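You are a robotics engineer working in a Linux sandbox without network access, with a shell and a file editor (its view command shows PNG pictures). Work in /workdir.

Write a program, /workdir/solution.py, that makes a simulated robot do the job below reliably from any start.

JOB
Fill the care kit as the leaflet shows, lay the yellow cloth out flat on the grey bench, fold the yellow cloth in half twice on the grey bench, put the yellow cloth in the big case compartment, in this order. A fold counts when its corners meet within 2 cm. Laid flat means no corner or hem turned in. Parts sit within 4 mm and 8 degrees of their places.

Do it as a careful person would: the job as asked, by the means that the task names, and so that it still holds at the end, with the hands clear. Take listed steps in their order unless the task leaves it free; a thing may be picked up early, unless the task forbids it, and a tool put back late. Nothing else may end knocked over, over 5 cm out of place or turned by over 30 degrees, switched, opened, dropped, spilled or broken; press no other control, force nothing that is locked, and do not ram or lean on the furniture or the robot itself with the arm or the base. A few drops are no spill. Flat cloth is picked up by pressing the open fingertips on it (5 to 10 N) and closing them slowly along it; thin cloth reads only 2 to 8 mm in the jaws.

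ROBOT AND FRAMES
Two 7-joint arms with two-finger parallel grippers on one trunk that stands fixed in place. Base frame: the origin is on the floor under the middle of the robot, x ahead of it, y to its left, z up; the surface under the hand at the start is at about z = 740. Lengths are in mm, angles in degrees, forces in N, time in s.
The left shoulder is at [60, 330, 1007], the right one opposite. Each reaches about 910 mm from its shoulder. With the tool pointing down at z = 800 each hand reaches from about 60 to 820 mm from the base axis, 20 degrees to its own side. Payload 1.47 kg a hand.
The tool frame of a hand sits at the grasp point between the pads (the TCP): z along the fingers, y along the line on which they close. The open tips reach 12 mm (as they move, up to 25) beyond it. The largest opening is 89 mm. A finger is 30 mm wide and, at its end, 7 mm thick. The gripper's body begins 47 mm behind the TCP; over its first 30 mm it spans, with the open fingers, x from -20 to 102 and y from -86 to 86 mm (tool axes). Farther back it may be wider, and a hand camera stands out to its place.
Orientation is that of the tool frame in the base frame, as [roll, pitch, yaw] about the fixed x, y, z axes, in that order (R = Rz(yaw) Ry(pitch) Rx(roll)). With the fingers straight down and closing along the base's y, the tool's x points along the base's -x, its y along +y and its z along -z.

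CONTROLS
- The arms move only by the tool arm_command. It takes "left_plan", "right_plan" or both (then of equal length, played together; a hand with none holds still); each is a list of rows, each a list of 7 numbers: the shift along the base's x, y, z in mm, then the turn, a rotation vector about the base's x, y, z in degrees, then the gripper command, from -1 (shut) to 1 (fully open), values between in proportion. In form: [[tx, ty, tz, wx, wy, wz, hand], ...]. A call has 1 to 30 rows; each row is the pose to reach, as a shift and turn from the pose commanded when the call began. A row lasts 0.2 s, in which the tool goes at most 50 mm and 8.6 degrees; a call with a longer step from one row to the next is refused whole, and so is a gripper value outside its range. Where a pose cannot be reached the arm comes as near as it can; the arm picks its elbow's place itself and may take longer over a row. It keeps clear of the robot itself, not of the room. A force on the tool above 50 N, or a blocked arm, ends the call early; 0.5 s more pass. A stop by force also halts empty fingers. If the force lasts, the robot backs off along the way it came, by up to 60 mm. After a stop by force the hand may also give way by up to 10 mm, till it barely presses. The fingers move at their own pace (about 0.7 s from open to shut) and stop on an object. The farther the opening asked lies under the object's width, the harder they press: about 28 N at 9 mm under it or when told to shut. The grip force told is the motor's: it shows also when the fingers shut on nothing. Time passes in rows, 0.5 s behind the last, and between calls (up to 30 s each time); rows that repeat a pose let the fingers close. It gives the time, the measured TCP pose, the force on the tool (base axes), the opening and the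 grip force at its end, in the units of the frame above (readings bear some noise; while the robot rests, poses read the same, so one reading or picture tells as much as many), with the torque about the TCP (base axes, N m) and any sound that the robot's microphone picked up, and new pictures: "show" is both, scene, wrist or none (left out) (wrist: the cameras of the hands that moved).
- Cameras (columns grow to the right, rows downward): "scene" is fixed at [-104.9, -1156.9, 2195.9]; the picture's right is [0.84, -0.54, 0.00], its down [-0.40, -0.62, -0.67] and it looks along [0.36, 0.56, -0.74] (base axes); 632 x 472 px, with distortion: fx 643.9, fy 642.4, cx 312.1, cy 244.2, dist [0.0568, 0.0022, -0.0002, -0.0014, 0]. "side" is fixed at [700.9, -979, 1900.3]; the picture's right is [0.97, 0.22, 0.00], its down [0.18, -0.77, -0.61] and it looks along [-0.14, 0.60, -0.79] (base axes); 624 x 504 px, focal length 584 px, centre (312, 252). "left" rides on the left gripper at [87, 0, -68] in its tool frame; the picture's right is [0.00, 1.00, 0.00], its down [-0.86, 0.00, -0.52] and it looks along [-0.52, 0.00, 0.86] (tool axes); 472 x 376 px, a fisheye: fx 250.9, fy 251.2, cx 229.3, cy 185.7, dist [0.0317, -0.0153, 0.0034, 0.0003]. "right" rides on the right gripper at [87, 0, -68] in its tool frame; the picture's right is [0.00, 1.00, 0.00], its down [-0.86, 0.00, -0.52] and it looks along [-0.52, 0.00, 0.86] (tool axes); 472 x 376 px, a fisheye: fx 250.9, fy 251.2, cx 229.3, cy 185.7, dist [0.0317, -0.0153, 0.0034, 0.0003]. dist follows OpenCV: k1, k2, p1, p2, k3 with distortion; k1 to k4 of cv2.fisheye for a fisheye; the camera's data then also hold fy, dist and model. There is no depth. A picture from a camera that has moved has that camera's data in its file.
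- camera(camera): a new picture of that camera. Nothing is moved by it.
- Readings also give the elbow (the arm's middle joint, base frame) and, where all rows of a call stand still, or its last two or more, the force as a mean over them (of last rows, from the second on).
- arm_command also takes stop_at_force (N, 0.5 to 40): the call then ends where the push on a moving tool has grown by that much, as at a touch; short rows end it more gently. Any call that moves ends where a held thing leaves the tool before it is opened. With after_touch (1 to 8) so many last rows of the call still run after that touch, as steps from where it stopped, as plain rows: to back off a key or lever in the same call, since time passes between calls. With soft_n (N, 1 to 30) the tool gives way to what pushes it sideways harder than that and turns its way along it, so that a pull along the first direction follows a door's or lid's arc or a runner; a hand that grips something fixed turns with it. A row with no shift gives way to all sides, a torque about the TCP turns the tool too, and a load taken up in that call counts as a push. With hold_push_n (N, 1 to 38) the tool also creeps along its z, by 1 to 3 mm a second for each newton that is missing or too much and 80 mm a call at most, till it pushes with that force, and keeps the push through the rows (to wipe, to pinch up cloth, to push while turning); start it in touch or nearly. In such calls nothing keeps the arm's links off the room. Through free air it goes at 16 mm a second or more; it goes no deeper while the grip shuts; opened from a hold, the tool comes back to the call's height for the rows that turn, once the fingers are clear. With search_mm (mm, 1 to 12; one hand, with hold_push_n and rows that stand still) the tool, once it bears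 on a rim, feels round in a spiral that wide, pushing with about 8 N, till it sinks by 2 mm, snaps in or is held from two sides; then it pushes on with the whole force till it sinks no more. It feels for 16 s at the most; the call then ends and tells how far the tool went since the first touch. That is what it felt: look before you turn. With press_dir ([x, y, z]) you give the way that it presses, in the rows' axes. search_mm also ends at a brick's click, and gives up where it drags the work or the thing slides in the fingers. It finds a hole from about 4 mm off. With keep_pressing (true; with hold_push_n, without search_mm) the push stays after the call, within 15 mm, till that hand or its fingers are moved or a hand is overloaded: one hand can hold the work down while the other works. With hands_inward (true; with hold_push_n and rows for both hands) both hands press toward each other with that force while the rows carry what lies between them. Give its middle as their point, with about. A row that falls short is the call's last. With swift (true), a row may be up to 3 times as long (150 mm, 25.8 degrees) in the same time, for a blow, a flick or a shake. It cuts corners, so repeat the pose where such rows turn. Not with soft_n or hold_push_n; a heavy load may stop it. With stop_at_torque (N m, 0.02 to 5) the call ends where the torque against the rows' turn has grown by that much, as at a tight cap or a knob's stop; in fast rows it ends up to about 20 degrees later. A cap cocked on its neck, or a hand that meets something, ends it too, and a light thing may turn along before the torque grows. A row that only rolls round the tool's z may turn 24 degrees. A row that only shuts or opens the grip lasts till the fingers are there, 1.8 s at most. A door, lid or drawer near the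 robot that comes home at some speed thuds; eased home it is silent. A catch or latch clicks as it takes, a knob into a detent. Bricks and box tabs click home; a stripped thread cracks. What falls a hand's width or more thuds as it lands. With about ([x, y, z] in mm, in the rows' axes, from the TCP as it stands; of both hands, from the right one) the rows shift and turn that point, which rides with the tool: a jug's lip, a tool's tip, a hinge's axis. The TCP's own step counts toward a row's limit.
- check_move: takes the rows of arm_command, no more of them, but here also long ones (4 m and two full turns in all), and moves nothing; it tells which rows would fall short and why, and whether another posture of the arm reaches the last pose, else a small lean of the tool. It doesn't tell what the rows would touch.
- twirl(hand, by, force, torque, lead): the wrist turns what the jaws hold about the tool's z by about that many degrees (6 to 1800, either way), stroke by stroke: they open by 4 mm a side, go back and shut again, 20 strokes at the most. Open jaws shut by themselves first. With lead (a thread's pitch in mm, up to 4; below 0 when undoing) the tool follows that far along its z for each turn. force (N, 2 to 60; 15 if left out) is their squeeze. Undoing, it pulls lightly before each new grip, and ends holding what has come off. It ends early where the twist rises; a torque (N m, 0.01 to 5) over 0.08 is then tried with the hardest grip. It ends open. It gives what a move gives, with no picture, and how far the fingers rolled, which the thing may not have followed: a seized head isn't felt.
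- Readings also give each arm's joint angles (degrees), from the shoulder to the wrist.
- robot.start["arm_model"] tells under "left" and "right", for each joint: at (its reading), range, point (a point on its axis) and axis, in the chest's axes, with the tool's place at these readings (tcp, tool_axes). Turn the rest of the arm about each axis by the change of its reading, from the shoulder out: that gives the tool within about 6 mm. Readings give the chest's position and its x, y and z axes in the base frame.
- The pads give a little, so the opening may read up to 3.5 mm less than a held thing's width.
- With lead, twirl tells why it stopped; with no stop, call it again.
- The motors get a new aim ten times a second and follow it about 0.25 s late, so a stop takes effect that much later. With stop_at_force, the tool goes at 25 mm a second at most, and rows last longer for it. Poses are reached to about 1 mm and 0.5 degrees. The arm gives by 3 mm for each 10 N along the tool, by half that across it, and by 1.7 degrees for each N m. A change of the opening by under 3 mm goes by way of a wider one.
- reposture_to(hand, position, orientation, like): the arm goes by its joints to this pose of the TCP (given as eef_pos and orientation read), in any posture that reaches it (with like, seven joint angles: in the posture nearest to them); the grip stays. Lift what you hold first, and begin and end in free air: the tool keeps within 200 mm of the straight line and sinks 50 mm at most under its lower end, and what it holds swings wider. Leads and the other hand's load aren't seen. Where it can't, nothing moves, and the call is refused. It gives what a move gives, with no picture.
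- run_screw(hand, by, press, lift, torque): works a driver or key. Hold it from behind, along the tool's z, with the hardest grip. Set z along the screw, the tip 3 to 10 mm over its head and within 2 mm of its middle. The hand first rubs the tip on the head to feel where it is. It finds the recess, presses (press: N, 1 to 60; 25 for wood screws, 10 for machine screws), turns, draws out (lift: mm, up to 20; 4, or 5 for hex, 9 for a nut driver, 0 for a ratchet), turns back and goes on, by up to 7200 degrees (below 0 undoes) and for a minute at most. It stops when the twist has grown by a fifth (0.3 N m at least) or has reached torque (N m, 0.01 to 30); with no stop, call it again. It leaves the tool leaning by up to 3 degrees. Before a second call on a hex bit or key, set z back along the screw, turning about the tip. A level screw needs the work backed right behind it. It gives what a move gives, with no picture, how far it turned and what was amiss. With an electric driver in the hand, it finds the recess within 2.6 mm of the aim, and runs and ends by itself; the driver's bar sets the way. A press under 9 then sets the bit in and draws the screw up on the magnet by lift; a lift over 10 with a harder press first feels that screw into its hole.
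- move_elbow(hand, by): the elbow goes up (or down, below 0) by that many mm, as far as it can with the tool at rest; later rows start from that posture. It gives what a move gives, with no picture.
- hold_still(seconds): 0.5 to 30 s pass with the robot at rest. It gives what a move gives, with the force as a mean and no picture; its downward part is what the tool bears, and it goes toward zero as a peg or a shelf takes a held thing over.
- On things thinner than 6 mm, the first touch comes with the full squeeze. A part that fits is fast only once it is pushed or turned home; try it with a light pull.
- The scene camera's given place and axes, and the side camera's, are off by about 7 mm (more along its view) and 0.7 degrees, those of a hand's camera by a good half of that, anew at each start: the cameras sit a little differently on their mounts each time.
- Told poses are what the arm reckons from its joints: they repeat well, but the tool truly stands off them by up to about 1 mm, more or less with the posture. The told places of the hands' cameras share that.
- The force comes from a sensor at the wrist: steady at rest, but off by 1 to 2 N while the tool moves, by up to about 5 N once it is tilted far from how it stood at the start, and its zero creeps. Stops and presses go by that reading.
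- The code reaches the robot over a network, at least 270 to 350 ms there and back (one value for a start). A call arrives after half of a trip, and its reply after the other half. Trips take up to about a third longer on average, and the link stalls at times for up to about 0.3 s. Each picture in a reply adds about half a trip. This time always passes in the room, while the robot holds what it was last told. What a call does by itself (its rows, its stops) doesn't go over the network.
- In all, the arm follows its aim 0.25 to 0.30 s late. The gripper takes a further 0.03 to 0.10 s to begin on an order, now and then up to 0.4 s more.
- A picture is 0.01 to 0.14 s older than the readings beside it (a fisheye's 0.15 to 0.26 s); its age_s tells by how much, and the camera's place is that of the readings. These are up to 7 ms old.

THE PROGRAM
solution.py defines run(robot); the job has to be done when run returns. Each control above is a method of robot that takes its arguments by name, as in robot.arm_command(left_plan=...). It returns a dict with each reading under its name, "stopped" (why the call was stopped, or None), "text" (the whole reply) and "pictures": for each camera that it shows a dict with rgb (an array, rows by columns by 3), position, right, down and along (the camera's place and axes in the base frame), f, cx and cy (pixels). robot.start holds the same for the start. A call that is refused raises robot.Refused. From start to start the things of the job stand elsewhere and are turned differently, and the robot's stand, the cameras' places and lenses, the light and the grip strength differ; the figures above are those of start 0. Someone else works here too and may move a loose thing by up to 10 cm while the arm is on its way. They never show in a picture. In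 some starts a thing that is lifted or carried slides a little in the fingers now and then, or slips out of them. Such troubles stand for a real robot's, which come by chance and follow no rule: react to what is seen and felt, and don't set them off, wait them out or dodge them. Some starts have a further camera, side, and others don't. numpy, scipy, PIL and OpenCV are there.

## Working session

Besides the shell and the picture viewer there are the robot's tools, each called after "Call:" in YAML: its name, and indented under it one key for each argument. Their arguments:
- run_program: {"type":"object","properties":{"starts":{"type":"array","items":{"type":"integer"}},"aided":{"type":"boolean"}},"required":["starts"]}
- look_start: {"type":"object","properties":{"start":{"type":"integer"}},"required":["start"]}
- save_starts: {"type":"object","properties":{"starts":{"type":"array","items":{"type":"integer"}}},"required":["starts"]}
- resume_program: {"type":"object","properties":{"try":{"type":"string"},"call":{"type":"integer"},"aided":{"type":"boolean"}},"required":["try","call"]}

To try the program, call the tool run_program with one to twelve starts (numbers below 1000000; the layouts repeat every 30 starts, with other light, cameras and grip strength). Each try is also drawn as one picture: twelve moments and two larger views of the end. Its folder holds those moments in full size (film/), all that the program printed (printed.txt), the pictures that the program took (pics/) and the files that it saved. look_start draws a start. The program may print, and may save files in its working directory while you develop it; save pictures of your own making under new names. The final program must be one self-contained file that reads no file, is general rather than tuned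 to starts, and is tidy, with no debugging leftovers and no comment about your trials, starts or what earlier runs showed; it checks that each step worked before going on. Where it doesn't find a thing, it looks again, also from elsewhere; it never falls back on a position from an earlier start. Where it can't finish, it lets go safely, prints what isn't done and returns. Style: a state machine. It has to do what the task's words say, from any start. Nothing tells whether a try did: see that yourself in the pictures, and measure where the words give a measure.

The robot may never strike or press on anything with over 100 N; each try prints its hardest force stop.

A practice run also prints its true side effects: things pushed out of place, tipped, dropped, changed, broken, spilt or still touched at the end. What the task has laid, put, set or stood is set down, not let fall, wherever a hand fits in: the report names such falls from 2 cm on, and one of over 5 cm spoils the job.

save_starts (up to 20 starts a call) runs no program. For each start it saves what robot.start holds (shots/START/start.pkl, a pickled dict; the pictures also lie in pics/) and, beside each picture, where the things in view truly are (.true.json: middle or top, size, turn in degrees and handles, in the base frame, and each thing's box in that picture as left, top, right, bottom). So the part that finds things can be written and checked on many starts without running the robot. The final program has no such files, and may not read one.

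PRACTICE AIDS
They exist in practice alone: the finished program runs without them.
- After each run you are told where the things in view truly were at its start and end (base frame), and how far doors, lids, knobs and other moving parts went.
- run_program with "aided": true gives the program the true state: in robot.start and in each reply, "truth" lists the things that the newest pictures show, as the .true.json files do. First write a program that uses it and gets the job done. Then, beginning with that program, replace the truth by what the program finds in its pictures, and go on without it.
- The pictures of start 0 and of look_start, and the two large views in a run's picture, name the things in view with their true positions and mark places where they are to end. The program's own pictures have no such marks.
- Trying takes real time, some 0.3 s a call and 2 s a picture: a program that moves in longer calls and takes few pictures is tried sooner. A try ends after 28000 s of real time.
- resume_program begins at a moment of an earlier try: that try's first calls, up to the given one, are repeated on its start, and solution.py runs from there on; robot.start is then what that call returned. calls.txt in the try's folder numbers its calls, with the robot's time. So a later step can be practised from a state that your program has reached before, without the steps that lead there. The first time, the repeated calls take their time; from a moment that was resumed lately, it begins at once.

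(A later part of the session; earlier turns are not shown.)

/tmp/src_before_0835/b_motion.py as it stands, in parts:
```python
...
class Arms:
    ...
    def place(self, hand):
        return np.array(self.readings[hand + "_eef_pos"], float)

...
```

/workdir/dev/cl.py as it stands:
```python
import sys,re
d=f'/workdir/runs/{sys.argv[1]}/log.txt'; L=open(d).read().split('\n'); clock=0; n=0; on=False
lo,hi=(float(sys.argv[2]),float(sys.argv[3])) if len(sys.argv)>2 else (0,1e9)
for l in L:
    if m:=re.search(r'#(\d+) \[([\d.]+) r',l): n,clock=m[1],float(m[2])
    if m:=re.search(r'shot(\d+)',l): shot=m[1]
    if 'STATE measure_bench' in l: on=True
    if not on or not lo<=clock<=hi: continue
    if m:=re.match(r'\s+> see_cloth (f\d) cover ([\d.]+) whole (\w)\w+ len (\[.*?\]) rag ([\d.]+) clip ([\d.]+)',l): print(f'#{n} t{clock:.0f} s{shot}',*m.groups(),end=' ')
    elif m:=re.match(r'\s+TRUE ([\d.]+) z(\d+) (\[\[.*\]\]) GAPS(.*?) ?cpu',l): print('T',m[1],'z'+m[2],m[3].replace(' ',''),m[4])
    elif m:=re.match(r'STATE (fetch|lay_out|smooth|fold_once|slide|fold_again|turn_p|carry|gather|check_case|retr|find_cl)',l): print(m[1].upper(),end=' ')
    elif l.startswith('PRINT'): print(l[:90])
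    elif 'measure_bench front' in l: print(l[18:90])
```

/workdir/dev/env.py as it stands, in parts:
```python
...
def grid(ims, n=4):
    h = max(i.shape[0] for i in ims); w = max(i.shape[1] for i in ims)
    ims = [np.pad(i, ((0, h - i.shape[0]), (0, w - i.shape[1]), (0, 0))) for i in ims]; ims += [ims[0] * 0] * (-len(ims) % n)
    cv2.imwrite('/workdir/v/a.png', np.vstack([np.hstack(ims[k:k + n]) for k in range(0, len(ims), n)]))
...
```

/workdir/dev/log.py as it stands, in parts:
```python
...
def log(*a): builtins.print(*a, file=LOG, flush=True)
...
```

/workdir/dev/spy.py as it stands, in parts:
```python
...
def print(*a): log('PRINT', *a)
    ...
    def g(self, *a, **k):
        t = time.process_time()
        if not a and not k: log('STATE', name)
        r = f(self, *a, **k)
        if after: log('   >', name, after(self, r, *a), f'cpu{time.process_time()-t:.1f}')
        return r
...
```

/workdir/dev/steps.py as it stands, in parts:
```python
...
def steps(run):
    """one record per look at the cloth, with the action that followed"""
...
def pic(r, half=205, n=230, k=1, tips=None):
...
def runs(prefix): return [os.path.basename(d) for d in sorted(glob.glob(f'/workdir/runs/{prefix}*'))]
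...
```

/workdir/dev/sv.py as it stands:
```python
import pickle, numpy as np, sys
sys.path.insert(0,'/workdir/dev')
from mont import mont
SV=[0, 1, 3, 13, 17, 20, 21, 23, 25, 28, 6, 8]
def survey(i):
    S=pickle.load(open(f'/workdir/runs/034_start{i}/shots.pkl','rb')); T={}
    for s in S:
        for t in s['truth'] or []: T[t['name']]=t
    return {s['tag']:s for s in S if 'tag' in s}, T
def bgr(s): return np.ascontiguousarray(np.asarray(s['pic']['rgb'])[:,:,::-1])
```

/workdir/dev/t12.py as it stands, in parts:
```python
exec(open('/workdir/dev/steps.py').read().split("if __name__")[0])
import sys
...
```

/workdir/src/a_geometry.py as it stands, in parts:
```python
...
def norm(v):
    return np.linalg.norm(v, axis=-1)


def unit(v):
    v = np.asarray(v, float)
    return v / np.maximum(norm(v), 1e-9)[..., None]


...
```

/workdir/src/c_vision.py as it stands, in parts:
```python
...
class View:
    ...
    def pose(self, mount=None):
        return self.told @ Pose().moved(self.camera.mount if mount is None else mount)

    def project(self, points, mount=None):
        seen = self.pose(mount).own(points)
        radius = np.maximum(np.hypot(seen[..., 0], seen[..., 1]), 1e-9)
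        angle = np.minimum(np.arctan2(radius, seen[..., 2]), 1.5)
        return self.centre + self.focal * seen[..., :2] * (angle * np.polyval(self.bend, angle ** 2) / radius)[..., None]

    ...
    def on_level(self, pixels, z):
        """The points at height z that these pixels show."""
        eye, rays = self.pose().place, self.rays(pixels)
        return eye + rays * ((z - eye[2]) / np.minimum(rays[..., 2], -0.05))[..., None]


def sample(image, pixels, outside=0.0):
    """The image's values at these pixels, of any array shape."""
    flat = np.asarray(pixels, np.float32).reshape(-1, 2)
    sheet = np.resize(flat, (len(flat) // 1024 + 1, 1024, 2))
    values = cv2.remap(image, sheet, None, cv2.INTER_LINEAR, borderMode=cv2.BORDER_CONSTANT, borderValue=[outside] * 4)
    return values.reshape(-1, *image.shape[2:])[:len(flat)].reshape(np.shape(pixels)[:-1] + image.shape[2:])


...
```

```bash
cd /workdir; cat dev/env.py | head -50; cat dev/steps.py
```

```text
import sys, glob, os
sys.path.insert(0,'/workdir/dev')
for f in sorted(glob.glob('/workdir/src/*.py')): exec(compile(open(f).read(), f, 'exec'))
from sv import *
np.set_printoptions(precision=2, suppress=True, linewidth=200)
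def view_of(s, cam):
    r = s['readings']; h = s['name']
    return View(s['pic'], cam, Pose(r[h + '_eef_pos'], Rotation.from_euler('xyz', r[h + '_orientation'], degrees=True).as_matrix()), r[h + '_width'])
def case_of(T):
    b = T['big case compartment']['top']; return level_pose(b[0], b[1] - 63, 782, 0)
def draw(im, px, col=(0, 255, 0), k=1):
    for p in np.reshape(px, (-1, 2)): cv2.circle(im, (int((p[0] + .5) * k * 16 - 8), int((p[1] + .5) * k * 16 - 8)), 10, col, -1, cv2.LINE_AA, 4)
def true_pose(t):
    return Pose(t['centre'], turn([0, 0, t['yaw']])) if t['tilt'] == 0 else None
def crop(v, c, half=48, n=300, pts=None):
    eye = v.pose().place; d = unit(c - eye); r = unit(np.cross(d, UP)); u = np.cross(r, d)
    g = np.linspace(-half, half, n); P = c + g[None, :, None] * r - g[:, None, None] * u
    im = np.clip(sample(v.rgb, v.project(P)), 0, 255).astype(np.uint8)[:, :, ::-1].copy()
    if pts is not None:
        q = pts - eye; q = q * (norm(c - eye) / (q @ d))[:, None] + eye - c
        draw(im, (np.stack([q @ r, -q @ u], 1) + half) / (2 * half) * (n - 1))
    return im
def level(z): return lambda p: vec((p.place[2] - z) / 0.05, p.axes[:2, 2] / 0.0005)
def calibrated(i, tags=('c0', 'c1', 'c2', 'first', 'p0', 'p2')):
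    S, T = survey(i); cam = Camera(); view_of(S['first'], cam); case = Case(); C = case_of(T)
    V = [view_of(S[t], cam) for t in tags]
    C, q = fit_to_edges(case, C, V, level(782), (14, 8), True); case.open_pockets = PARTS
    C, q = fit_to_edges(case, C, V, level(782), (4, 2, 2), True)
    return S, T, cam, C, q
def shots_of(run):
    S = pickle.load(open(f'/workdir/runs/{run}/shots.pkl', 'rb')); cams = {h: Camera() for h in HANDS}
    return S, cams
def grid(ims, n=4):
    h = max(i.shape[0] for i in ims); w = max(i.shape[1] for i in ims)
    ims = [np.pad(i, ((0, h - i.shape[0]), (0, w - i.shape[1]), (0, 0))) for i in ims]; ims += [ims[0] * 0] * (-len(ims) % n)
    cv2.imwrite('/workdir/v/a.png', np.vstack([np.hstack(ims[k:k + n]) for k in range(0, len(ims), n)]))
def shot_after(run, pattern, nth=0, back=True):
    """number of the last shot taken before the nth log line with that pattern"""
    import re
    last, hits = None, []
    for l in open(f'/workdir/runs/{run}/log.txt'):
        m = re.search(r'shot(\d+)', l)
        if m: last = int(m.group(1))
        if re.search(pattern, l): hits.append(last)
    return hits[nth]
exec(open('/workdir/dev/env.py').read())
import re
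def steps(run):
    """one record per look at the cloth, with the action that followed"""
    d = f'/workdir/runs/{run}'; S = pickle.load(open(d + '/shots.pkl', 'rb')); cam = Camera(); out = []; shots = []
    for s in S:
        if s['name'] == 'left' and 'left_eef_pos' in s['readings'] and s['readings']['clock'] > 1 and cam.gain is None: view_of(s, cam)
    for l in open(d + '/log.txt'):
        if m := re.search(r'shot(\d+)', l): shots.append(int(m.group(1)))
        if m := re.search(r'> measure_bench.*mount (\[.*\])', l): cam.mount = np.array(eval(m.group(1)))
        if '> see_cloth' in l and 'NONE' not in l:
            t = [t for t in S[shots[-1]]['truth'] if t['name'] == 'yellow cloth']
            if t: out.append(dict(run=run, n=len(out), views=[view_of(S[k], cam) for k in shots[-2:]], truth=t[0], line=l, act='', spots={}, w={}, calls=[], msg=''))
        elif out:
            r = out[-1]
            if m := re.match(r'STATE (fetch|lay_out|smooth|fold_once|slide|fold_again|turn_p|carry|gather|pull|hang|shake)', l): r['act'] = m.group(1)
            if l.startswith('PRINT'): r['msg'] += l[6:].strip()
            hs = re.findall(r'([LR]) (\[[^\]]*\]) y(-?\d+) j7 -?\d+ w([\d.]+)', l)
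            if hs and r['act']:
                hs = {h: (np.array(eval(p)), float(y), float(w)) for h, p, y, w in hs}; r['calls'].append(hs)
                if not r['spots'] and all(p[2] < 772 for p, y, w in hs.values()): r['spots'] = hs; r['k'] = len(r['calls'])
                if r['spots'] and len(r['calls']) == r['k'] + 2: r['w'] = {h: v[2] for h, v in hs.items()}
    return out
def pic(r, half=205, n=230, k=1, tips=None):
    v, t = r['views'][k], r['truth']; c = np.array(t['own_corners'], float); q = np.vstack([c[:, :2], np.array(t['corners'])[:, :2]]); m = (q.min(0) + q.max(0)) / 2; g = np.mgrid[-half:half:n * 1j, -half:half:n * 1j]
    im = np.clip(sample(v.rgb, v.project(np.stack([m[0] - g[0], m[1] - g[1], 0 * g[0] + 742], -1))), 0, 255).astype(np.uint8)[:, :, ::-1].copy()
    px = lambda p: (int((half - (p[1] - m[1])) * n / 2 / half), int((half - (p[0] - m[0])) * n / 2 / half))
    for p in c: cv2.circle(im, px(v.on_level(v.project(p), 742)), 2, (0, 0, 255), -1)
    for x, y, z, me in tips if tips is not None else re.findall(r'\((-?\d+),(-?\d+),(\d+)\):([\d.]+)', r['line']):
        p = vec(float(x), float(y))
        if float(me) > 0.1: cv2.circle(im, px(p), 4, (255, 0, 0), 1); cv2.putText(im, f'{float(me)*100:.0f}', np.add(px(p + 20 * unit(p - m)), (-7, 4)), 0, 0.36, (0, 255, 0), 1)
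    for h, (p, y, w) in r['spots'].items():
        for s in (-1, 1): cv2.line(im, px(p[:2] + s * (w / 2 + 3) * toward(y + 90) - 15 * toward(y)), px(p[:2] + s * (w / 2 + 3) * toward(y + 90) + 15 * toward(y)), (0, 0, 0) if r['w'].get(h, 9) > 0.9 else (255, 0, 255), 2)
    cv2.putText(im, f"{r['run'][9:]}.{r['n']} {t['lies_open']} {r['act'][:6]} {list(r['w'].values())}", (3, 11), 0, 0.4, (255, 255, 255), 1)
    return im
def runs(prefix): return [os.path.basename(d) for d in sorted(glob.glob(f'/workdir/runs/{prefix}*'))]
if __name__ == '__main__':
    R = [r for run in sum((runs(p) for p in sys.argv[1].split(',')), []) for r in steps(run)]
    grid([pic(r) for r in R if eval(sys.argv[2])][:int(sys.argv[3])], 7)
```

```bash
cd /workdir; export OMP_NUM_THREADS=1; cat > dev/t14.py <<'E'
exec(open('/workdir/dev/steps.py').read().split("if __name__")[0])
ims=[]
for a in sys.argv[1:]:
    run,ns=a.split(':'); R=steps(run)
    for n in map(int,ns.split(',')):
        r=R[n]; c=np.array(r['truth']['own_corners'],float)
        ims.append(pic(r,190,240))
        for k in range(4):
            v=r['views'][int(c[k,0]<c[:,0].mean())^int(r['views'][0].pose().place[0]<r['views'][1].pose().place[0])]
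            m=c[k,:2]+10*unit(c[:,:2].mean(0)-c[k,:2]); g=np.mgrid[-40:40:240j,-40:40:240j]
            im=np.clip(sample(v.rgb,v.project(np.stack([m[0]-g[0],m[1]-g[1],0*g[0]+742],-1)))*1.0,0,255).astype(np.uint8)[:,:,::-1].copy()
            p=v.on_level(v.project(c[k]),742); cv2.circle(im,(int((40-(p[1]-m[1]))*3),int((40-(p[0]-m[0]))*3)),3,(0,0,255),-1)
            cv2.putText(im,f'c{k} z{c[k,2]:.0f}',(3,12),0,0.45,(255,255,255),1); ims.append(im)
grid(ims,5)
E
python dev/t14.py 048_start36:5,13,21 048_start47:10,16
```

```text
(no output)
```

View /workdir/v/a.png

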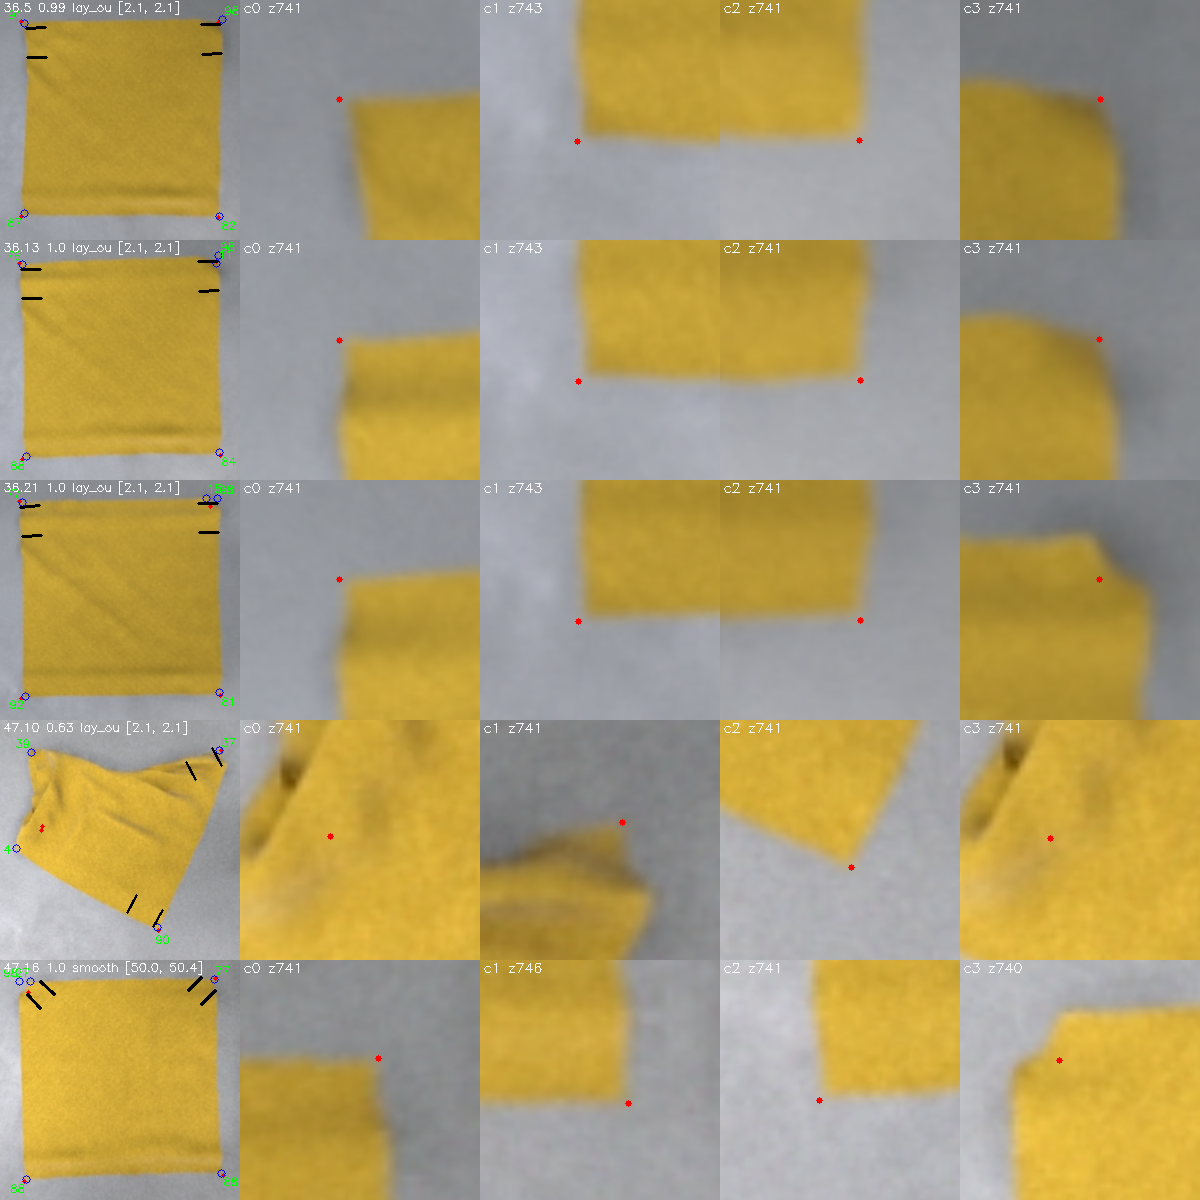

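```bash
cd /workdir; export OMP_NUM_THREADS=1; cat > dev/t15.py <<'E'
import re,glob,sys,numpy as np
for d in sorted(glob.glob('runs/04[5-8]_start*')):
    L=open(d+'/log.txt').read().split('\n'); out=[]; last=None; act=''
    for i,l in enumerate(L):
        if m:=re.match(r'STATE (fetch|lay_out|smooth|fold_once|fold_again)',l): act=m[1][0].upper() if m[1][:2]!='fo' else '|'
        if l.startswith('VAR') and act=='L' and 'FLAT' not in l and 'forced' not in l: act+='('+l.split()[1]+')'
        if m:=re.search(r"> pinch (\[.*\])",l):
            if last is not None and act[:1] in 'LF':
                for h,p,w in eval(m[1]):
                    dd=np.linalg.norm(last[:,:2]-p,axis=1); act+=''.join(str(k) for k in range(4) if dd[k]<55)
        if m:=re.search(r'> see_cloth (f\d) cover ([\d.]+).*clip ([\d.]+) quad (\[\[.*?\]\])',l):
            t=re.search(r'(\[\[.*\]\])',L[i+1])
            if not t: continue
            last=np.array(eval(t[1]),float); q=np.array(eval(m[4]),float)
            if m[1]=='f0' and float(m[2])>0.9:
                s=[]
                for k in (1,3):
                    j=np.argmin(np.linalg.norm(q-last[k,:2],axis=1)); inw=(q.mean(0)-q[j]); inw/=np.linalg.norm(inw)
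                    s.append(f'{(last[k,:2]-q[j])@inw:.0f}'+(f'^{last[k,2]-741:.0f}' if last[k,2]>742 else ''))
                out.append(f'{act} [{",".join(s)}]')
            elif act: out.append(act)
            act=''
    print(d[5:].replace('_start','/'),' '.join(out))
E
python dev/t15.py
```

```text
045/0 F F F L20 L2 L21 L30 S S S S S S
045/10 F0 F13 L L L20 L1 S S S S S S L
045/13 L20 L213 S S S S S S L10 L23 S L30
045/14 F L L02 L12 S S S S S S L12 S S S [11^16,58] S [14^7,2]
045/18 F0 F3 L20 L20 L30 L30 S [27,-1] S [19,-5] S [24,-2] S [22,-3] S [24,-3] S [22,-5] L30 L30
045/2 F3 F F0 F L3 L12 S S S S S S L
045/21 L20 L21 S L S S S S S L L10 L10 S S
045/25 F3 L L23 S [-2,56] S [-4,45] S [-2,46] S [-3,48] S [-3,46] S [-3,49] L10 S S S S S S
045/3 F3 L23 S [-3^2,3] S [-3^2,4] S [-3^2,3] S [-2^2,2] | L L L F L F
045/5 F2 L0 L L02 L2 F13 L013 L132 S [1,18] S [1,19] S [-0,19] S [-1,18] S [-1,19] S [-1,19]
045/6 L20 L21 L30 S S S S S S L30 S L21 S S
045/8 F3 L23 S S [-2,12] S [-1,17] S [-1,16] S [-2,11] S [-3,13] L10 S S S S S S L10 [1^16,-3] S [-0^12,-1]
046/0 F3 L23 L10 S S L21 S S L30 S [5,18] S [5,17] S [4,22] S [4,22]
046/10 F0 L20 F13 L213 L213 L130 L130 L F3 L21 L30 S
046/13 L203 L30 L201 L01 S S [4,-1] S S [4,0] L32 [1,9] S S [1,10] L01 S S
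046/14 F13 L02 L12 L03 S S L01 S S L32 S S L01 S
046/18 F0 L20 F0 L130 L130 L130 S [4,-1^4] S [0,-4^2] S [2,-4^3] L21 L30 S L
046/2 F13 L23 S [-1,-1^2] S L10 S S L23 [10^3,-2] S [6^2,-1^7] S L03 S S L03 S
046/21 L20 L130 S S L23 [-4,1^3] S [-4,-1^3] S [-4,1^3] S [-4,-2] S [-3,1^2] | |
046/25 F3 L23 [-1,-3] | |
046/3 F3 L03 S S S S L12 [-7,13^19] L10 S S L23 S S [1,3^4] S [-1,1^3] S [-1,3^5] L10
046/5 F L02 L013 L23 S S L10 S S L23 S S L23 S
046/6 L20 L30 S L23 S L23 L L L23 L23 L03
046/8 F3 L L03 S L12 [11,6^15] S S L03 [30,-4^2] S [30,-5^2] S [26,-11] S [33,-1^2] | |
047/0 F3 L23 L10 L23 [-3,3] L10 S S [-6,-4] S [-4,0] | |
047/1 L F3 L23 L10 [-8,1] L23 S L10 [-5,1] | |
047/11 F3 L03 L12 L03 [-1,-3] L12 [-1,-3] | |
047/15 F3 L23 L10 [-3,1] L23 [-2,-1] L10 [-4,-1^2] | | |
047/2 F13 L23 [-3,-0] L10 L23 L10 [-5,-1^3] | | | | |
047/21 L20 L213 L30 [-1^2,-6] L21 S L30 [0^5,-6] | |
047/25 F3 L23 L10 L23 L10 L23 S L10 [-3,-2^4] |
047/3 F3 L03 L23 [-3^4,1] L10 [-6^3,0] L23 L10 [-6^2,1] | |
047/4 L20 L10 [19,1] L23 [18,-2] L23 [18,-2] L23 S [19,-6] S [11,-5^2] | |
047/7 F1 L21 L30 [-3,-2] L21 [7,-3] S [-1,-2] S [1,0] S [1,0] S [1,1] | | |
047/8 F F0 L20 L213 L130 L130 S [0^2,-2^2] S [-3^2,-8^3] S [-3^2,-1^2] | |
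047/9 L201 L130 L21 L30 L21 [-6,-0] S [-2,-2] S [-1,1] | | |
048/32 F13 L23 [-1,-5] S [-0,-3] | |
048/33 F3 L03 L23 [19^30,1] S [1^15,3] S [-1^15,2] | |
048/35 F L013 L12 [-3,0] S [0,-0] | | L0 L0 L30 S S [38,15] S [21,19] S [18,22] L21 L30 [-1,0] S [-2,-2] S [-2,1] | |
048/36 L20 L21 L01 L12 [-8^2,9] S [-3^2,7] L03 [-4^3,29] S [-2^2,19] S [-7,7] S [-6,6] S [-11,4] L12 [-4^2,5] S [-8,5] S [-5^2,8] L03 [-5^2,25] S [-5^2,25] L12 [-6^2,25] S [-5^3,26] L03 [-5^3,22] S [-3^3,23] L12 [-6,16] S [-6^2,18] L03 [-6^2,21]
048/38 F F3 L23 [-1,-7] S [-1,0] | | L1 L01 L32 L32 L01 [0^2,-4] | |
048/40 F0 L20 L130 F L130 S S [2,-3^4] S [1,-4^4] S [2,1^6] | | F F F F F F
048/43 L203 F0 L30 L32 [1,-4] S [1,-6] | |
048/44 F13 L0 L01 [-3^2,-1^9] S [1,-2^7] S [1,-1^7] | |
048/47 F13 L23 [-1^4,-7] S [0^4,1] | | L L032 L32 L1 L21 [-5^8,24] S [-3^9,22] S [-3^9,24] L30 [-1^8,19] S [-2^8,21] L21 [-3^5,21] S [-3^5,21] L30 [-3^5,18] S [-4^6,18]
048/48 L20 L31 L21 L3 L32 [69,-7] S [67,-3] S [67,-2] L03 [65,-2] S [64,0] S [66,-0] L03 [64,1] S [59,-1] S [65,0] L03 [61,0] S [62,0] S [60,0] S [60,1]
048/53 
048/58 L20 F F13 L03 L L03 S
```

```bash
cd /workdir; export OMP_NUM_THREADS=1; python dev/cl.py 048_start48 | cut -c1-150; python - <<'E'
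exec(open('/workdir/dev/steps.py').read().split("if __name__")[0])
R=steps('048_start48'); ims=[pic(r,200,300) for r in R[:8]]
for r in (R[5],R[7],R[8],R[11]):
    c=np.array(r['truth']['own_corners'],float); k=1
    for v in r['views']:
        m=c[k,:2]; g=np.mgrid[-80:80:300j,-80:80:300j]
        im=np.clip(sample(v.rgb,v.project(np.stack([m[0]-g[0],m[1]-g[1],0*g[0]+742],-1)))*1.0,0,255).astype(np.uint8)[:,:,::-1].copy()
        p=v.on_level(v.project(c[k]),742); cv2.circle(im,(int((80-(p[1]-m[1]))*300/160),int((80-(p[0]-m[0]))*300/160)),3,(0,0,255),-1); ims.append(im)
grid(ims,4)
E
```

```text
 front 238.0 brink 594.2 zone [484. 169.] case [ 392.5 -250.8  782. ] mo
FIND_CL #197 t432 s63 f0 0.22 T [135, 271, 118, 262] 60.8 85.7 T 0.23 z800 [[379,286,741],[464,339,741],[580,461,741],[465,305,760]]  13:38
LAY_OUT #214 t486 s65 f0 0.33 T [91, 242, 242, 269] 57.2 21.9 T 0.36 z785 [[377,42,741],[458,69,741],[376,333,741],[544,165,742]]  
LAY_OUT #232 t534 s67 f0 0.63 T [328, 200, 293, 301] 81.1 122.0 T 0.64 z774 [[515,76,741],[403,155,740],[367,300,741],[660,242,741]]  
LAY_OUT #249 t582 s69 f0 0.52 T [166, 272, 209, 279] 12.7 10.3 T 0.53 z771 [[597,198,741],[402,109,741],[300,235,744],[575,292,741]]  
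LAY_OUT #266 t631 s71 f0 0.67 T [302, 285, 303, 196] 51.3 81.6 T 0.68 z767 [[512,87,741],[381,107,741],[343,272,742],[647,266,741]]  
LAY_OUT #283 t681 s73 f0 0.94 T [307, 313, 306, 300] 26.4 37.3 T 0.95 z756 [[628,324,741],[581,63,741],[314,11,741],[314,319,741]]  
SMOOTH #293 t708 s75 f0 0.95 T [306, 313, 306, 304] 26.6 37.8 T 0.96 z747 [[647,310,741],[616,44,741],[351,-11,741],[340,303,741]]  
SMOOTH #303 t732 s77 f0 0.95 T [305, 309, 304, 308] 25.0 35.5 T 0.97 z748 [[661,278,741],[601,13,741],[337,-14,741],[355,300,741]]  
LAY_OUT #320 t784 s79 f0 0.95 T [310, 309, 305, 304] 26.4 37.5 T 0.97 z750 [[333,329,741],[594,263,741],[624,-4,741],[312,17,741]]  
SMOOTH #330 t808 s81 f0 0.92 T [304, 306, 299, 300] 24.9 36.5 T 0.93 z749 [[350,352,741],[606,317,741],[653,55,741],[346,43,741]]  
SMOOTH #340 t831 s83 f0 0.92 T [300, 310, 298, 302] 26.0 38.3 T 0.93 z752 [[369,369,741],[621,325,741],[657,57,741],[353,60,741]]  
LAY_OUT #357 t876 s85 f0 0.95 T [308, 307, 302, 308] 25.6 36.8 T 0.96 z750 [[339,330,741],[600,279,741],[634,13,741],[323,20,741]]  
SMOOTH #367 t900 s87 f0 0.93 T [305, 302, 308, 298] 24.8 34.9 T 0.94 z749 [[336,334,741],[597,304,741],[647,36,741],[341,26,741]]  
SMOOTH #377 t923 s89 f0 0.91 T [297, 300, 296, 306] 24.3 35.4 T 0.93 z750 [[399,347,741],[648,281,741],[666,22,741],[364,39,741]]  
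LAY_OUT #394 t969 s91 f0 0.94 T [302, 303, 302, 311] 23.4 33.4 T 0.95 z748 [[336,330,741],[601,283,741],[639,20,741],[331,19,741]]  
SMOOTH #404 t994 s93 f0 0.94 T [301, 302, 308, 305] 23.8 34.5 T 0.96 z747 [[356,339,741],[618,289,741],[647,23,741],[342,30,741]]  
SMOOTH #414 t1021 s95 f0 0.93 T [303, 305, 305, 298] 24.8 34.9 T 0.94 z749 [[355,339,741],[611,297,741],[653,26,741],[347,29,741]]  
SMOOTH #424 t1047 s97 f0 0.93 T [302, 300, 301, 311] 23.0 32.8 T 0.95 z749 [[400,358,741],[650,280,741],[658,12,741],[356,47,741]]  
SMOOTH PRINT CRASH Traceback (most recent call last):
```

View /workdir/v/a.png

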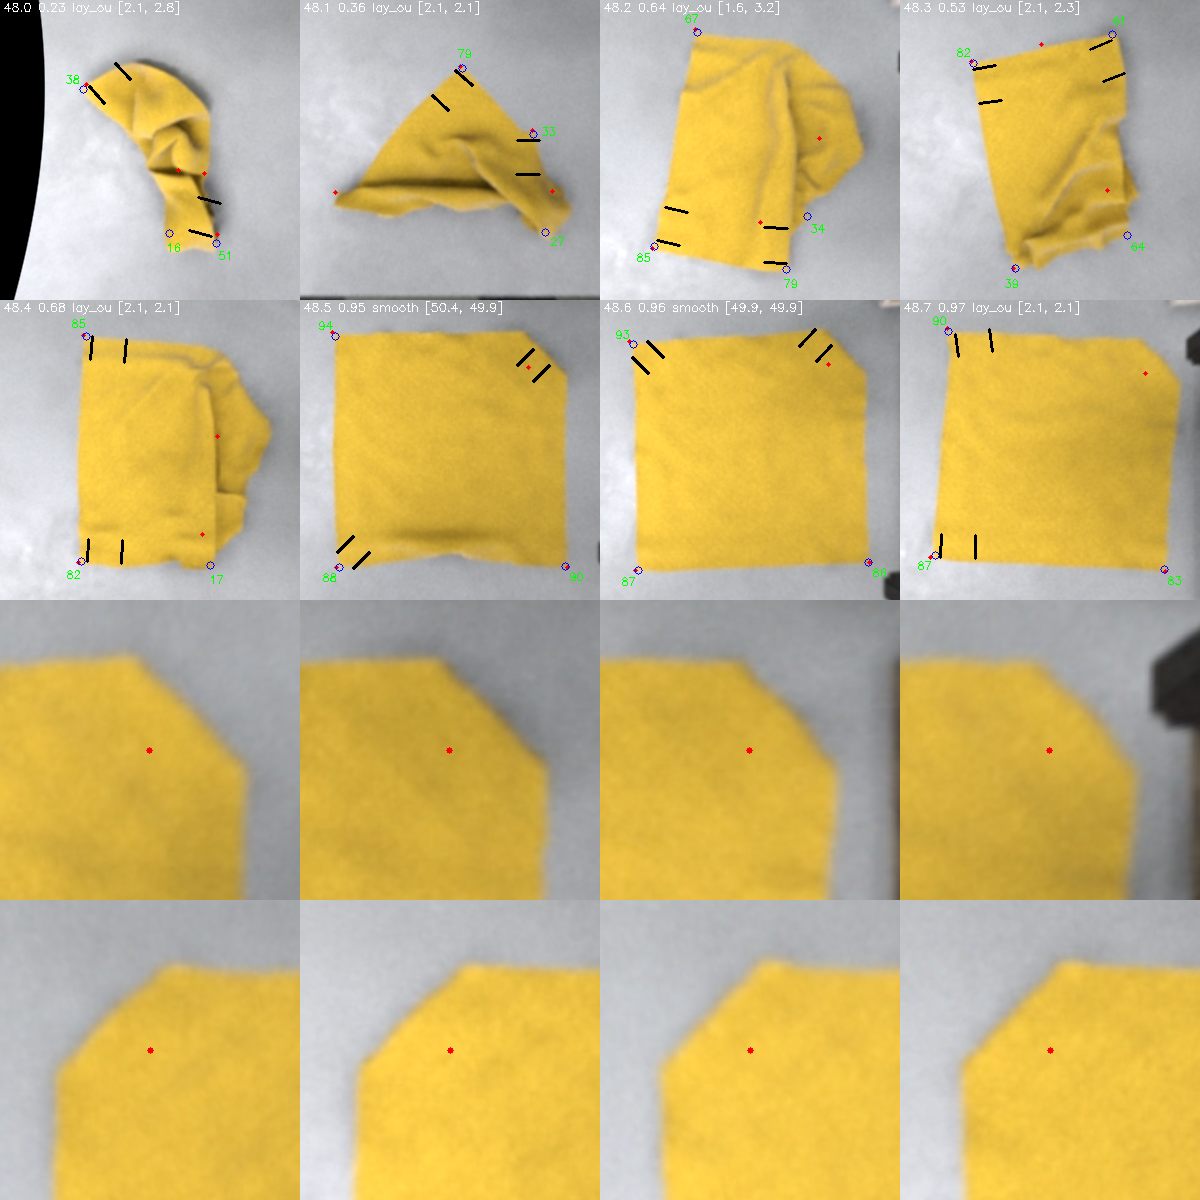

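```bash
cd /workdir; export OMP_NUM_THREADS=1; for s in 32 33 35 38 40 43 44 47; do echo "== $s"; python - $s <<'E'
import sys,re
L=open(f'/workdir/runs/048_start{sys.argv[1]}/log.txt').read().split('\n')
for i,l in enumerate(L):
    if l.startswith('STATE fold_again'):
        pre=[x for x in L[:i] if 'TRUE' in x][-1]; print('  before',re.search(r'\[\[.*\]\]',pre)[0].replace(' ',''), re.search(r'len .*?clip [\d.]+',[x for x in L[:i] if '> see_cloth' in x][-1])[0])
        for x in L[i+1:i+20]:
            if x.startswith('STATE'): break
            if '#' in x: print('    ',re.sub(r'\[[\d.]+ r\d+\] arm_com +|j7 -?\d+ |y-?\d+ ','',x)[:110])
        print('  after',re.search(r'\[\[.*\]\]',[x for x in L[i:] if 'TRUE' in x][0])[0].replace(' ',''))
E
done | head -120
```

```text
== 32
  before [[357,214,742],[360,515,728],[389,523,726],[357,219,741]] len [152, 291, 154, 300] rag 8.1 clip 8.0
       #229 L [431.9, 550.4, 761.7] w80.0 F[0.2, 0.4, -0.5] 
       #230 L [431.7, 504.2, 738.8] w80.0 F[-0.2, 0.2, -0.1] 
       #231 L [431.3, 491.6, 781.0] w80.0 F[-0.2, 0.0, -0.3] 
       #232 L [432.1, 523.2, 756.2] w4.0 F[-0.3, -1.0, 4.2] 
       #233 L [428.7, 387.6, 885.5] w2.4 F[0.0, -0.1, -0.1] 
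       #234 L [425.6, 248.7, 771.0] w2.4 F[0.1, 0.2, 0.3] 
       #235 L [425.5, 248.9, 771.4] w10.4 F[0.0, 0.3, 0.1] 
       #236 L [425.5, 204.4, 831.2] w10.4 F[-0.4, 0.0, -0.7] 
  after [[352,212,742],[359,214,743],[353,219,744],[352,218,741]]
== 33
  before [[268,319,747],[274,629,734],[273,622,724],[272,312,741]] len [152, 287, 155, 309] rag 6.7 clip 2.9
       #265 L [344.9, 649.8, 761.4] w80.0 F[-0.8, 0.0, -0.2] 
       #266 L [345.4, 602.5, 739.1] w80.0 F[-0.8, -1.0, 0.0] 
       #267 L [345.0, 591.6, 781.5] w80.0 F[-0.2, -0.8, -0.1] 
       #268 L [345.6, 621.8, 755.8] w3.6 F[-0.5, -1.7, 5.0] 
       #269 L [341.4, 486.2, 885.0] w2.4 F[0.2, 0.7, -0.3] 
       #270 L [338.5, 344.4, 771.8] w2.4 F[-0.2, 0.2, 1.5] 
       #271 L [338.7, 345.6, 771.7] w10.4 F[-0.4, 0.8, -0.3] 
       #272 L [337.9, 300.4, 831.6] w10.4 F[-0.3, 0.3, -0.1] 
  after [[266,319,744],[288,324,743],[260,330,761],[270,313,741]]
== 35
  before [[272,620,719],[272,617,722],[273,311,741],[273,317,742]] len [152, 292, 152, 294] rag 6.0 clip 3.4
       #201 L [344.3, 650.5, 761.9] w79.9 F[0.9, -0.1, 0.0] 
       #202 L [345.4, 604.0, 739.3] w79.9 F[0.6, 0.3, 0.1] 
       #203 L [345.3, 592.8, 781.7] w79.9 F[1.0, 0.5, 0.1] 
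       #204 L [346.2, 623.5, 757.5] w2.4 F[0.7, -1.6, 8.4] 
       #205 L [342.3, 487.9, 884.8] w2.4 F[0.2, 0.4, -0.1] 
       #206 L [340.6, 347.3, 771.0] w2.4 F[-0.3, -0.3, 0.1] 
       #207 L [341.1, 347.9, 771.6] w10.3 F[-0.2, -0.1, 0.5] 
       #208 L [340.4, 302.7, 831.6] w10.3 F[-0.2, 0.0, -0.1] 
  after [[278,257,741],[279,326,752],[267,318,741],[267,324,742]]
  before [[274,318,741],[273,315,741],[275,619,719],[276,618,717]] len [153, 292, 154, 286] rag 5.7 clip 3.2
       #385 L [346.6, 650.3, 761.4] w79.9 F[1.0, 0.3, -0.1] 
       #386 L [345.8, 603.5, 738.5] w79.9 F[1.0, 0.2, -0.2] 
       #387 L [346.5, 594.0, 782.1] w79.9 F[0.7, 0.3, -0.4] 
       #388 L [346.4, 622.9, 753.5] w11.3 F[0.7, 0.3, 0.1] 
       #389 L [343.0, 486.9, 885.8] w10.3 F[-0.1, 0.3, -0.6] 
       #390 L [341.4, 347.3, 771.9] w10.3 F[-0.5, 0.1, 0.3] 
       #391 L [341.3, 347.3, 772.0] w10.1 F[-0.3, 0.0, -0.1] 
       #392 L [341.1, 302.8, 831.5] w10.1 F[-0.3, 0.4, -0.3] 
  after [[274,318,741],[272,315,742],[277,317,743],[277,322,744]]
== 38
  before [[308,365,741],[312,668,721],[311,667,713],[310,369,741]] len [289, 152, 285, 154] rag 5.9 clip 1.0
       #202 L [382.2, 698.6, 762.3] w80.0 F[-0.3, -0.2, -0.3] 
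       #203 L [382.3, 652.5, 738.1] w80.0 F[0.0, 0.2, -0.9] 
       #204 L [382.5, 641.3, 781.6] w80.0 F[0.0, -0.2, -1.0] 
       #205 L [382.7, 671.2, 754.9] w12.0 F[0.0, -0.4, 0.9] 
       #206 L [380.5, 537.5, 885.7] w12.0 F[-0.1, 0.1, -0.3] 
       #207 L [379.0, 399.0, 771.6] w12.0 F[0.2, -0.1, 0.4] 
       #208 L [379.0, 399.1, 771.7] w12.8 F[0.2, 0.0, 0.3] 
       #209 L [378.7, 354.0, 831.1] w12.8 F[0.3, -0.2, -0.3] 
  after [[307,369,741],[314,306,743],[309,374,752],[309,372,741]]
  before [[310,668,716],[309,365,742],[312,367,750],[311,667,721]] len [152, 295, 154, 297] rag 7.4 clip 5.9
       #330 L [381.8, 698.0, 761.8] w80.0 F[-0.6, -0.4, -0.3] 
       #331 L [382.1, 653.3, 738.7] w80.0 F[-0.5, 0.1, -0.7] 
       #332 L [382.5, 641.3, 782.1] w80.0 F[-0.5, -0.6, -0.7] 
       #333 L [381.5, 671.4, 753.9] w12.8 F[-0.2, -0.3, -0.5] 
       #334 L [379.4, 534.9, 885.9] w12.8 F[-0.7, -0.2, 0.1] 
       #335 L [376.9, 396.1, 770.8] w12.4 F[0.1, -0.5, 0.7] 
       #336 L [377.0, 396.3, 770.9] w13.2 F[0.0, -0.4, 0.6] 
       #337 L [376.4, 351.2, 831.5] w13.2 F[0.4, -0.3, 0.3] 
  after [[307,309,744],[308,369,741],[309,371,742],[314,306,744]]
== 40
  before [[318,314,741],[314,317,743],[312,622,724],[311,615,721]] len [298, 154, 298, 152] rag 8.2 clip 8.9
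       #306 L [381.5, 649.1, 761.6] w80.2 F[-0.2, 0.1, 0.9] 
       #307 L [381.9, 605.0, 738.9] w80.2 F[-0.1, 0.2, 0.7] 
       #308 L [380.9, 592.4, 782.2] w80.2 F[-0.1, 0.1, 1.0] 
       #309 L [381.2, 622.6, 755.8] w3.4 F[-0.4, -1.2, 5.6] 
       #310 L [379.1, 486.3, 884.6] w2.3 F[0.1, -0.1, 1.0] 
       #311 L [376.6, 345.3, 771.5] w2.3 F[-0.4, -0.1, 0.6] 
       #312 L [376.6, 345.2, 771.5] w10.3 F[0.0, 0.1, 0.5] 
       #313 L [376.5, 300.2, 831.9] w10.3 F[-0.3, -0.1, 0.3] 
  after [[318,321,741],[314,324,741],[311,321,741],[310,330,754]]
== 43
  before [[276,518,716],[272,219,741],[270,211,741],[275,519,725]] len [152, 299, 153, 302] rag 7.3 clip 5.9
       #248 L [346.4, 550.8, 760.7] w80.0 F[-0.6, 0.4, 0.2] 
       #249 L [346.2, 505.6, 739.3] w80.0 F[-0.8, 0.1, -0.1] 
       #250 L [346.3, 492.9, 781.7] w80.0 F[-0.9, 0.2, -0.1] 
       #251 L [346.8, 524.4, 754.1] w12.0 F[-0.8, 0.3, 0.4] 
       #252 L [341.4, 385.8, 885.6] w11.2 F[-0.3, 0.4, -0.2] 
       #253 L [339.0, 242.7, 772.3] w1.9 F[-0.3, 0.8, 0.6] 
       #254 L [339.2, 243.2, 771.1] w9.9 F[-0.4, 0.7, -0.1] 
       #255 L [338.7, 198.8, 831.7] w9.9 F[0.1, 0.9, -0.5] 
  after [[267,214,748],[272,223,741],[270,215,741],[280,213,749]]
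== 44
  before [[274,567,715],[274,267,742],[270,266,748],[274,578,733]] len [152, 301, 156, 307] rag 6.7 clip 3.4
       #215 L [345.1, 600.2, 761.8] w80.0 F[0.3, 0.8, 0.6] 
       #216 L [346.0, 553.7, 738.3] w80.0 F[-0.2, 0.5, 0.5] 
       #217 L [345.7, 542.2, 782.3] w80.0 F[-0.1, 0.8, 0.4] 
       #218 L [345.5, 572.9, 755.3] w3.8 F[0.0, -0.3, 4.1] 
       #219 L [341.9, 436.4, 884.8] w2.6 F[-0.2, -0.4, 0.1] 
       #220 L [339.3, 297.8, 771.4] w2.6 F[0.3, -0.3, 1.1] 
       #221 L [339.4, 297.7, 771.5] w10.2 F[0.0, 0.0, 0.4] 
       #222 L [338.7, 252.6, 832.1] w10.2 F[0.1, -0.3, 0.2] 
  after [[262,282,749],[263,275,741],[259,275,745],[263,271,745]]
== 47
  before [[310,215,748],[312,520,721],[311,518,715],[313,216,741]] len [152, 285, 154, 291] rag 5.4 clip 1.5
       #213 L [383.4, 548.4, 761.3] w80.0 F[0.8, -1.7, 2.0] 
       #214 L [383.2, 503.6, 739.2] w80.0 F[1.0, -1.5, 1.9] 
       #215 L [383.3, 491.7, 781.7] w80.0 F[0.7, -1.3, 1.9] 
       #216 L [383.4, 522.2, 754.8] w11.2 F[0.5, -2.8, 5.9] 
       #217 L [380.5, 387.3, 885.6] w11.2 F[0.0, 0.3, 0.3] 
       #218 L [377.8, 247.2, 771.7] w11.2 F[-0.4, 0.8, -1.1] 
       #219 L [377.8, 247.4, 771.8] w12.7 F[-0.5, 0.8, -1.3] 
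       #220 L [377.6, 202.8, 832.1] w12.7 F[-0.5, 0.8, -1.5] 
  after [[309,215,741],[323,153,741],[311,165,741],[312,217,741]]
```

```bash
cd /workdir; export OMP_NUM_THREADS=1; grep -h "> scoop" runs/04[67]_start*/log.txt | sed 's/.*]), //; s/ cpu.*//' | tr '\n' ' '; echo; grep -h "> scoop" runs/048_start*/log.txt | sed 's/.*]), //; s/ cpu.*//' | tr '\n' ' '; python - <<'E'
exec(open('/workdir/dev/steps.py').read().split("if __name__")[0])
ims=[]
for run in runs('048'):
    try: R=steps(run)
    except Exception as e: print(run,e); continue
    for a,b in zip(R,R[1:]):
        if a['act']=='fold_again':
            b['spots']={}; ims.append(pic(b,130,240,tips=[]))
    for a,b in zip(R,R[1:]):
        if a['act']=='turn_p' and run[-2:] in('40','44','33'):
            b['spots']={}; ims.append(pic(b,130,240,tips=[]))
grid(ims,5)
E
```

```text
1.9) 4.0) 2.4) 3.9) 3.3) 3.7) 2.0) 3.6) 2.0) 2.0) 3.6) 1.9) 4.0) 2.4) 3.2) 3.6) 2.4) 4.0) 2.3) 
4.0) 3.2) 3.6) 6.4) 2.4) 11.3) 12.0) 12.8) 3.4) 4.9) 12.0) 4.0) 3.8) 3.2) 11.2) 
```

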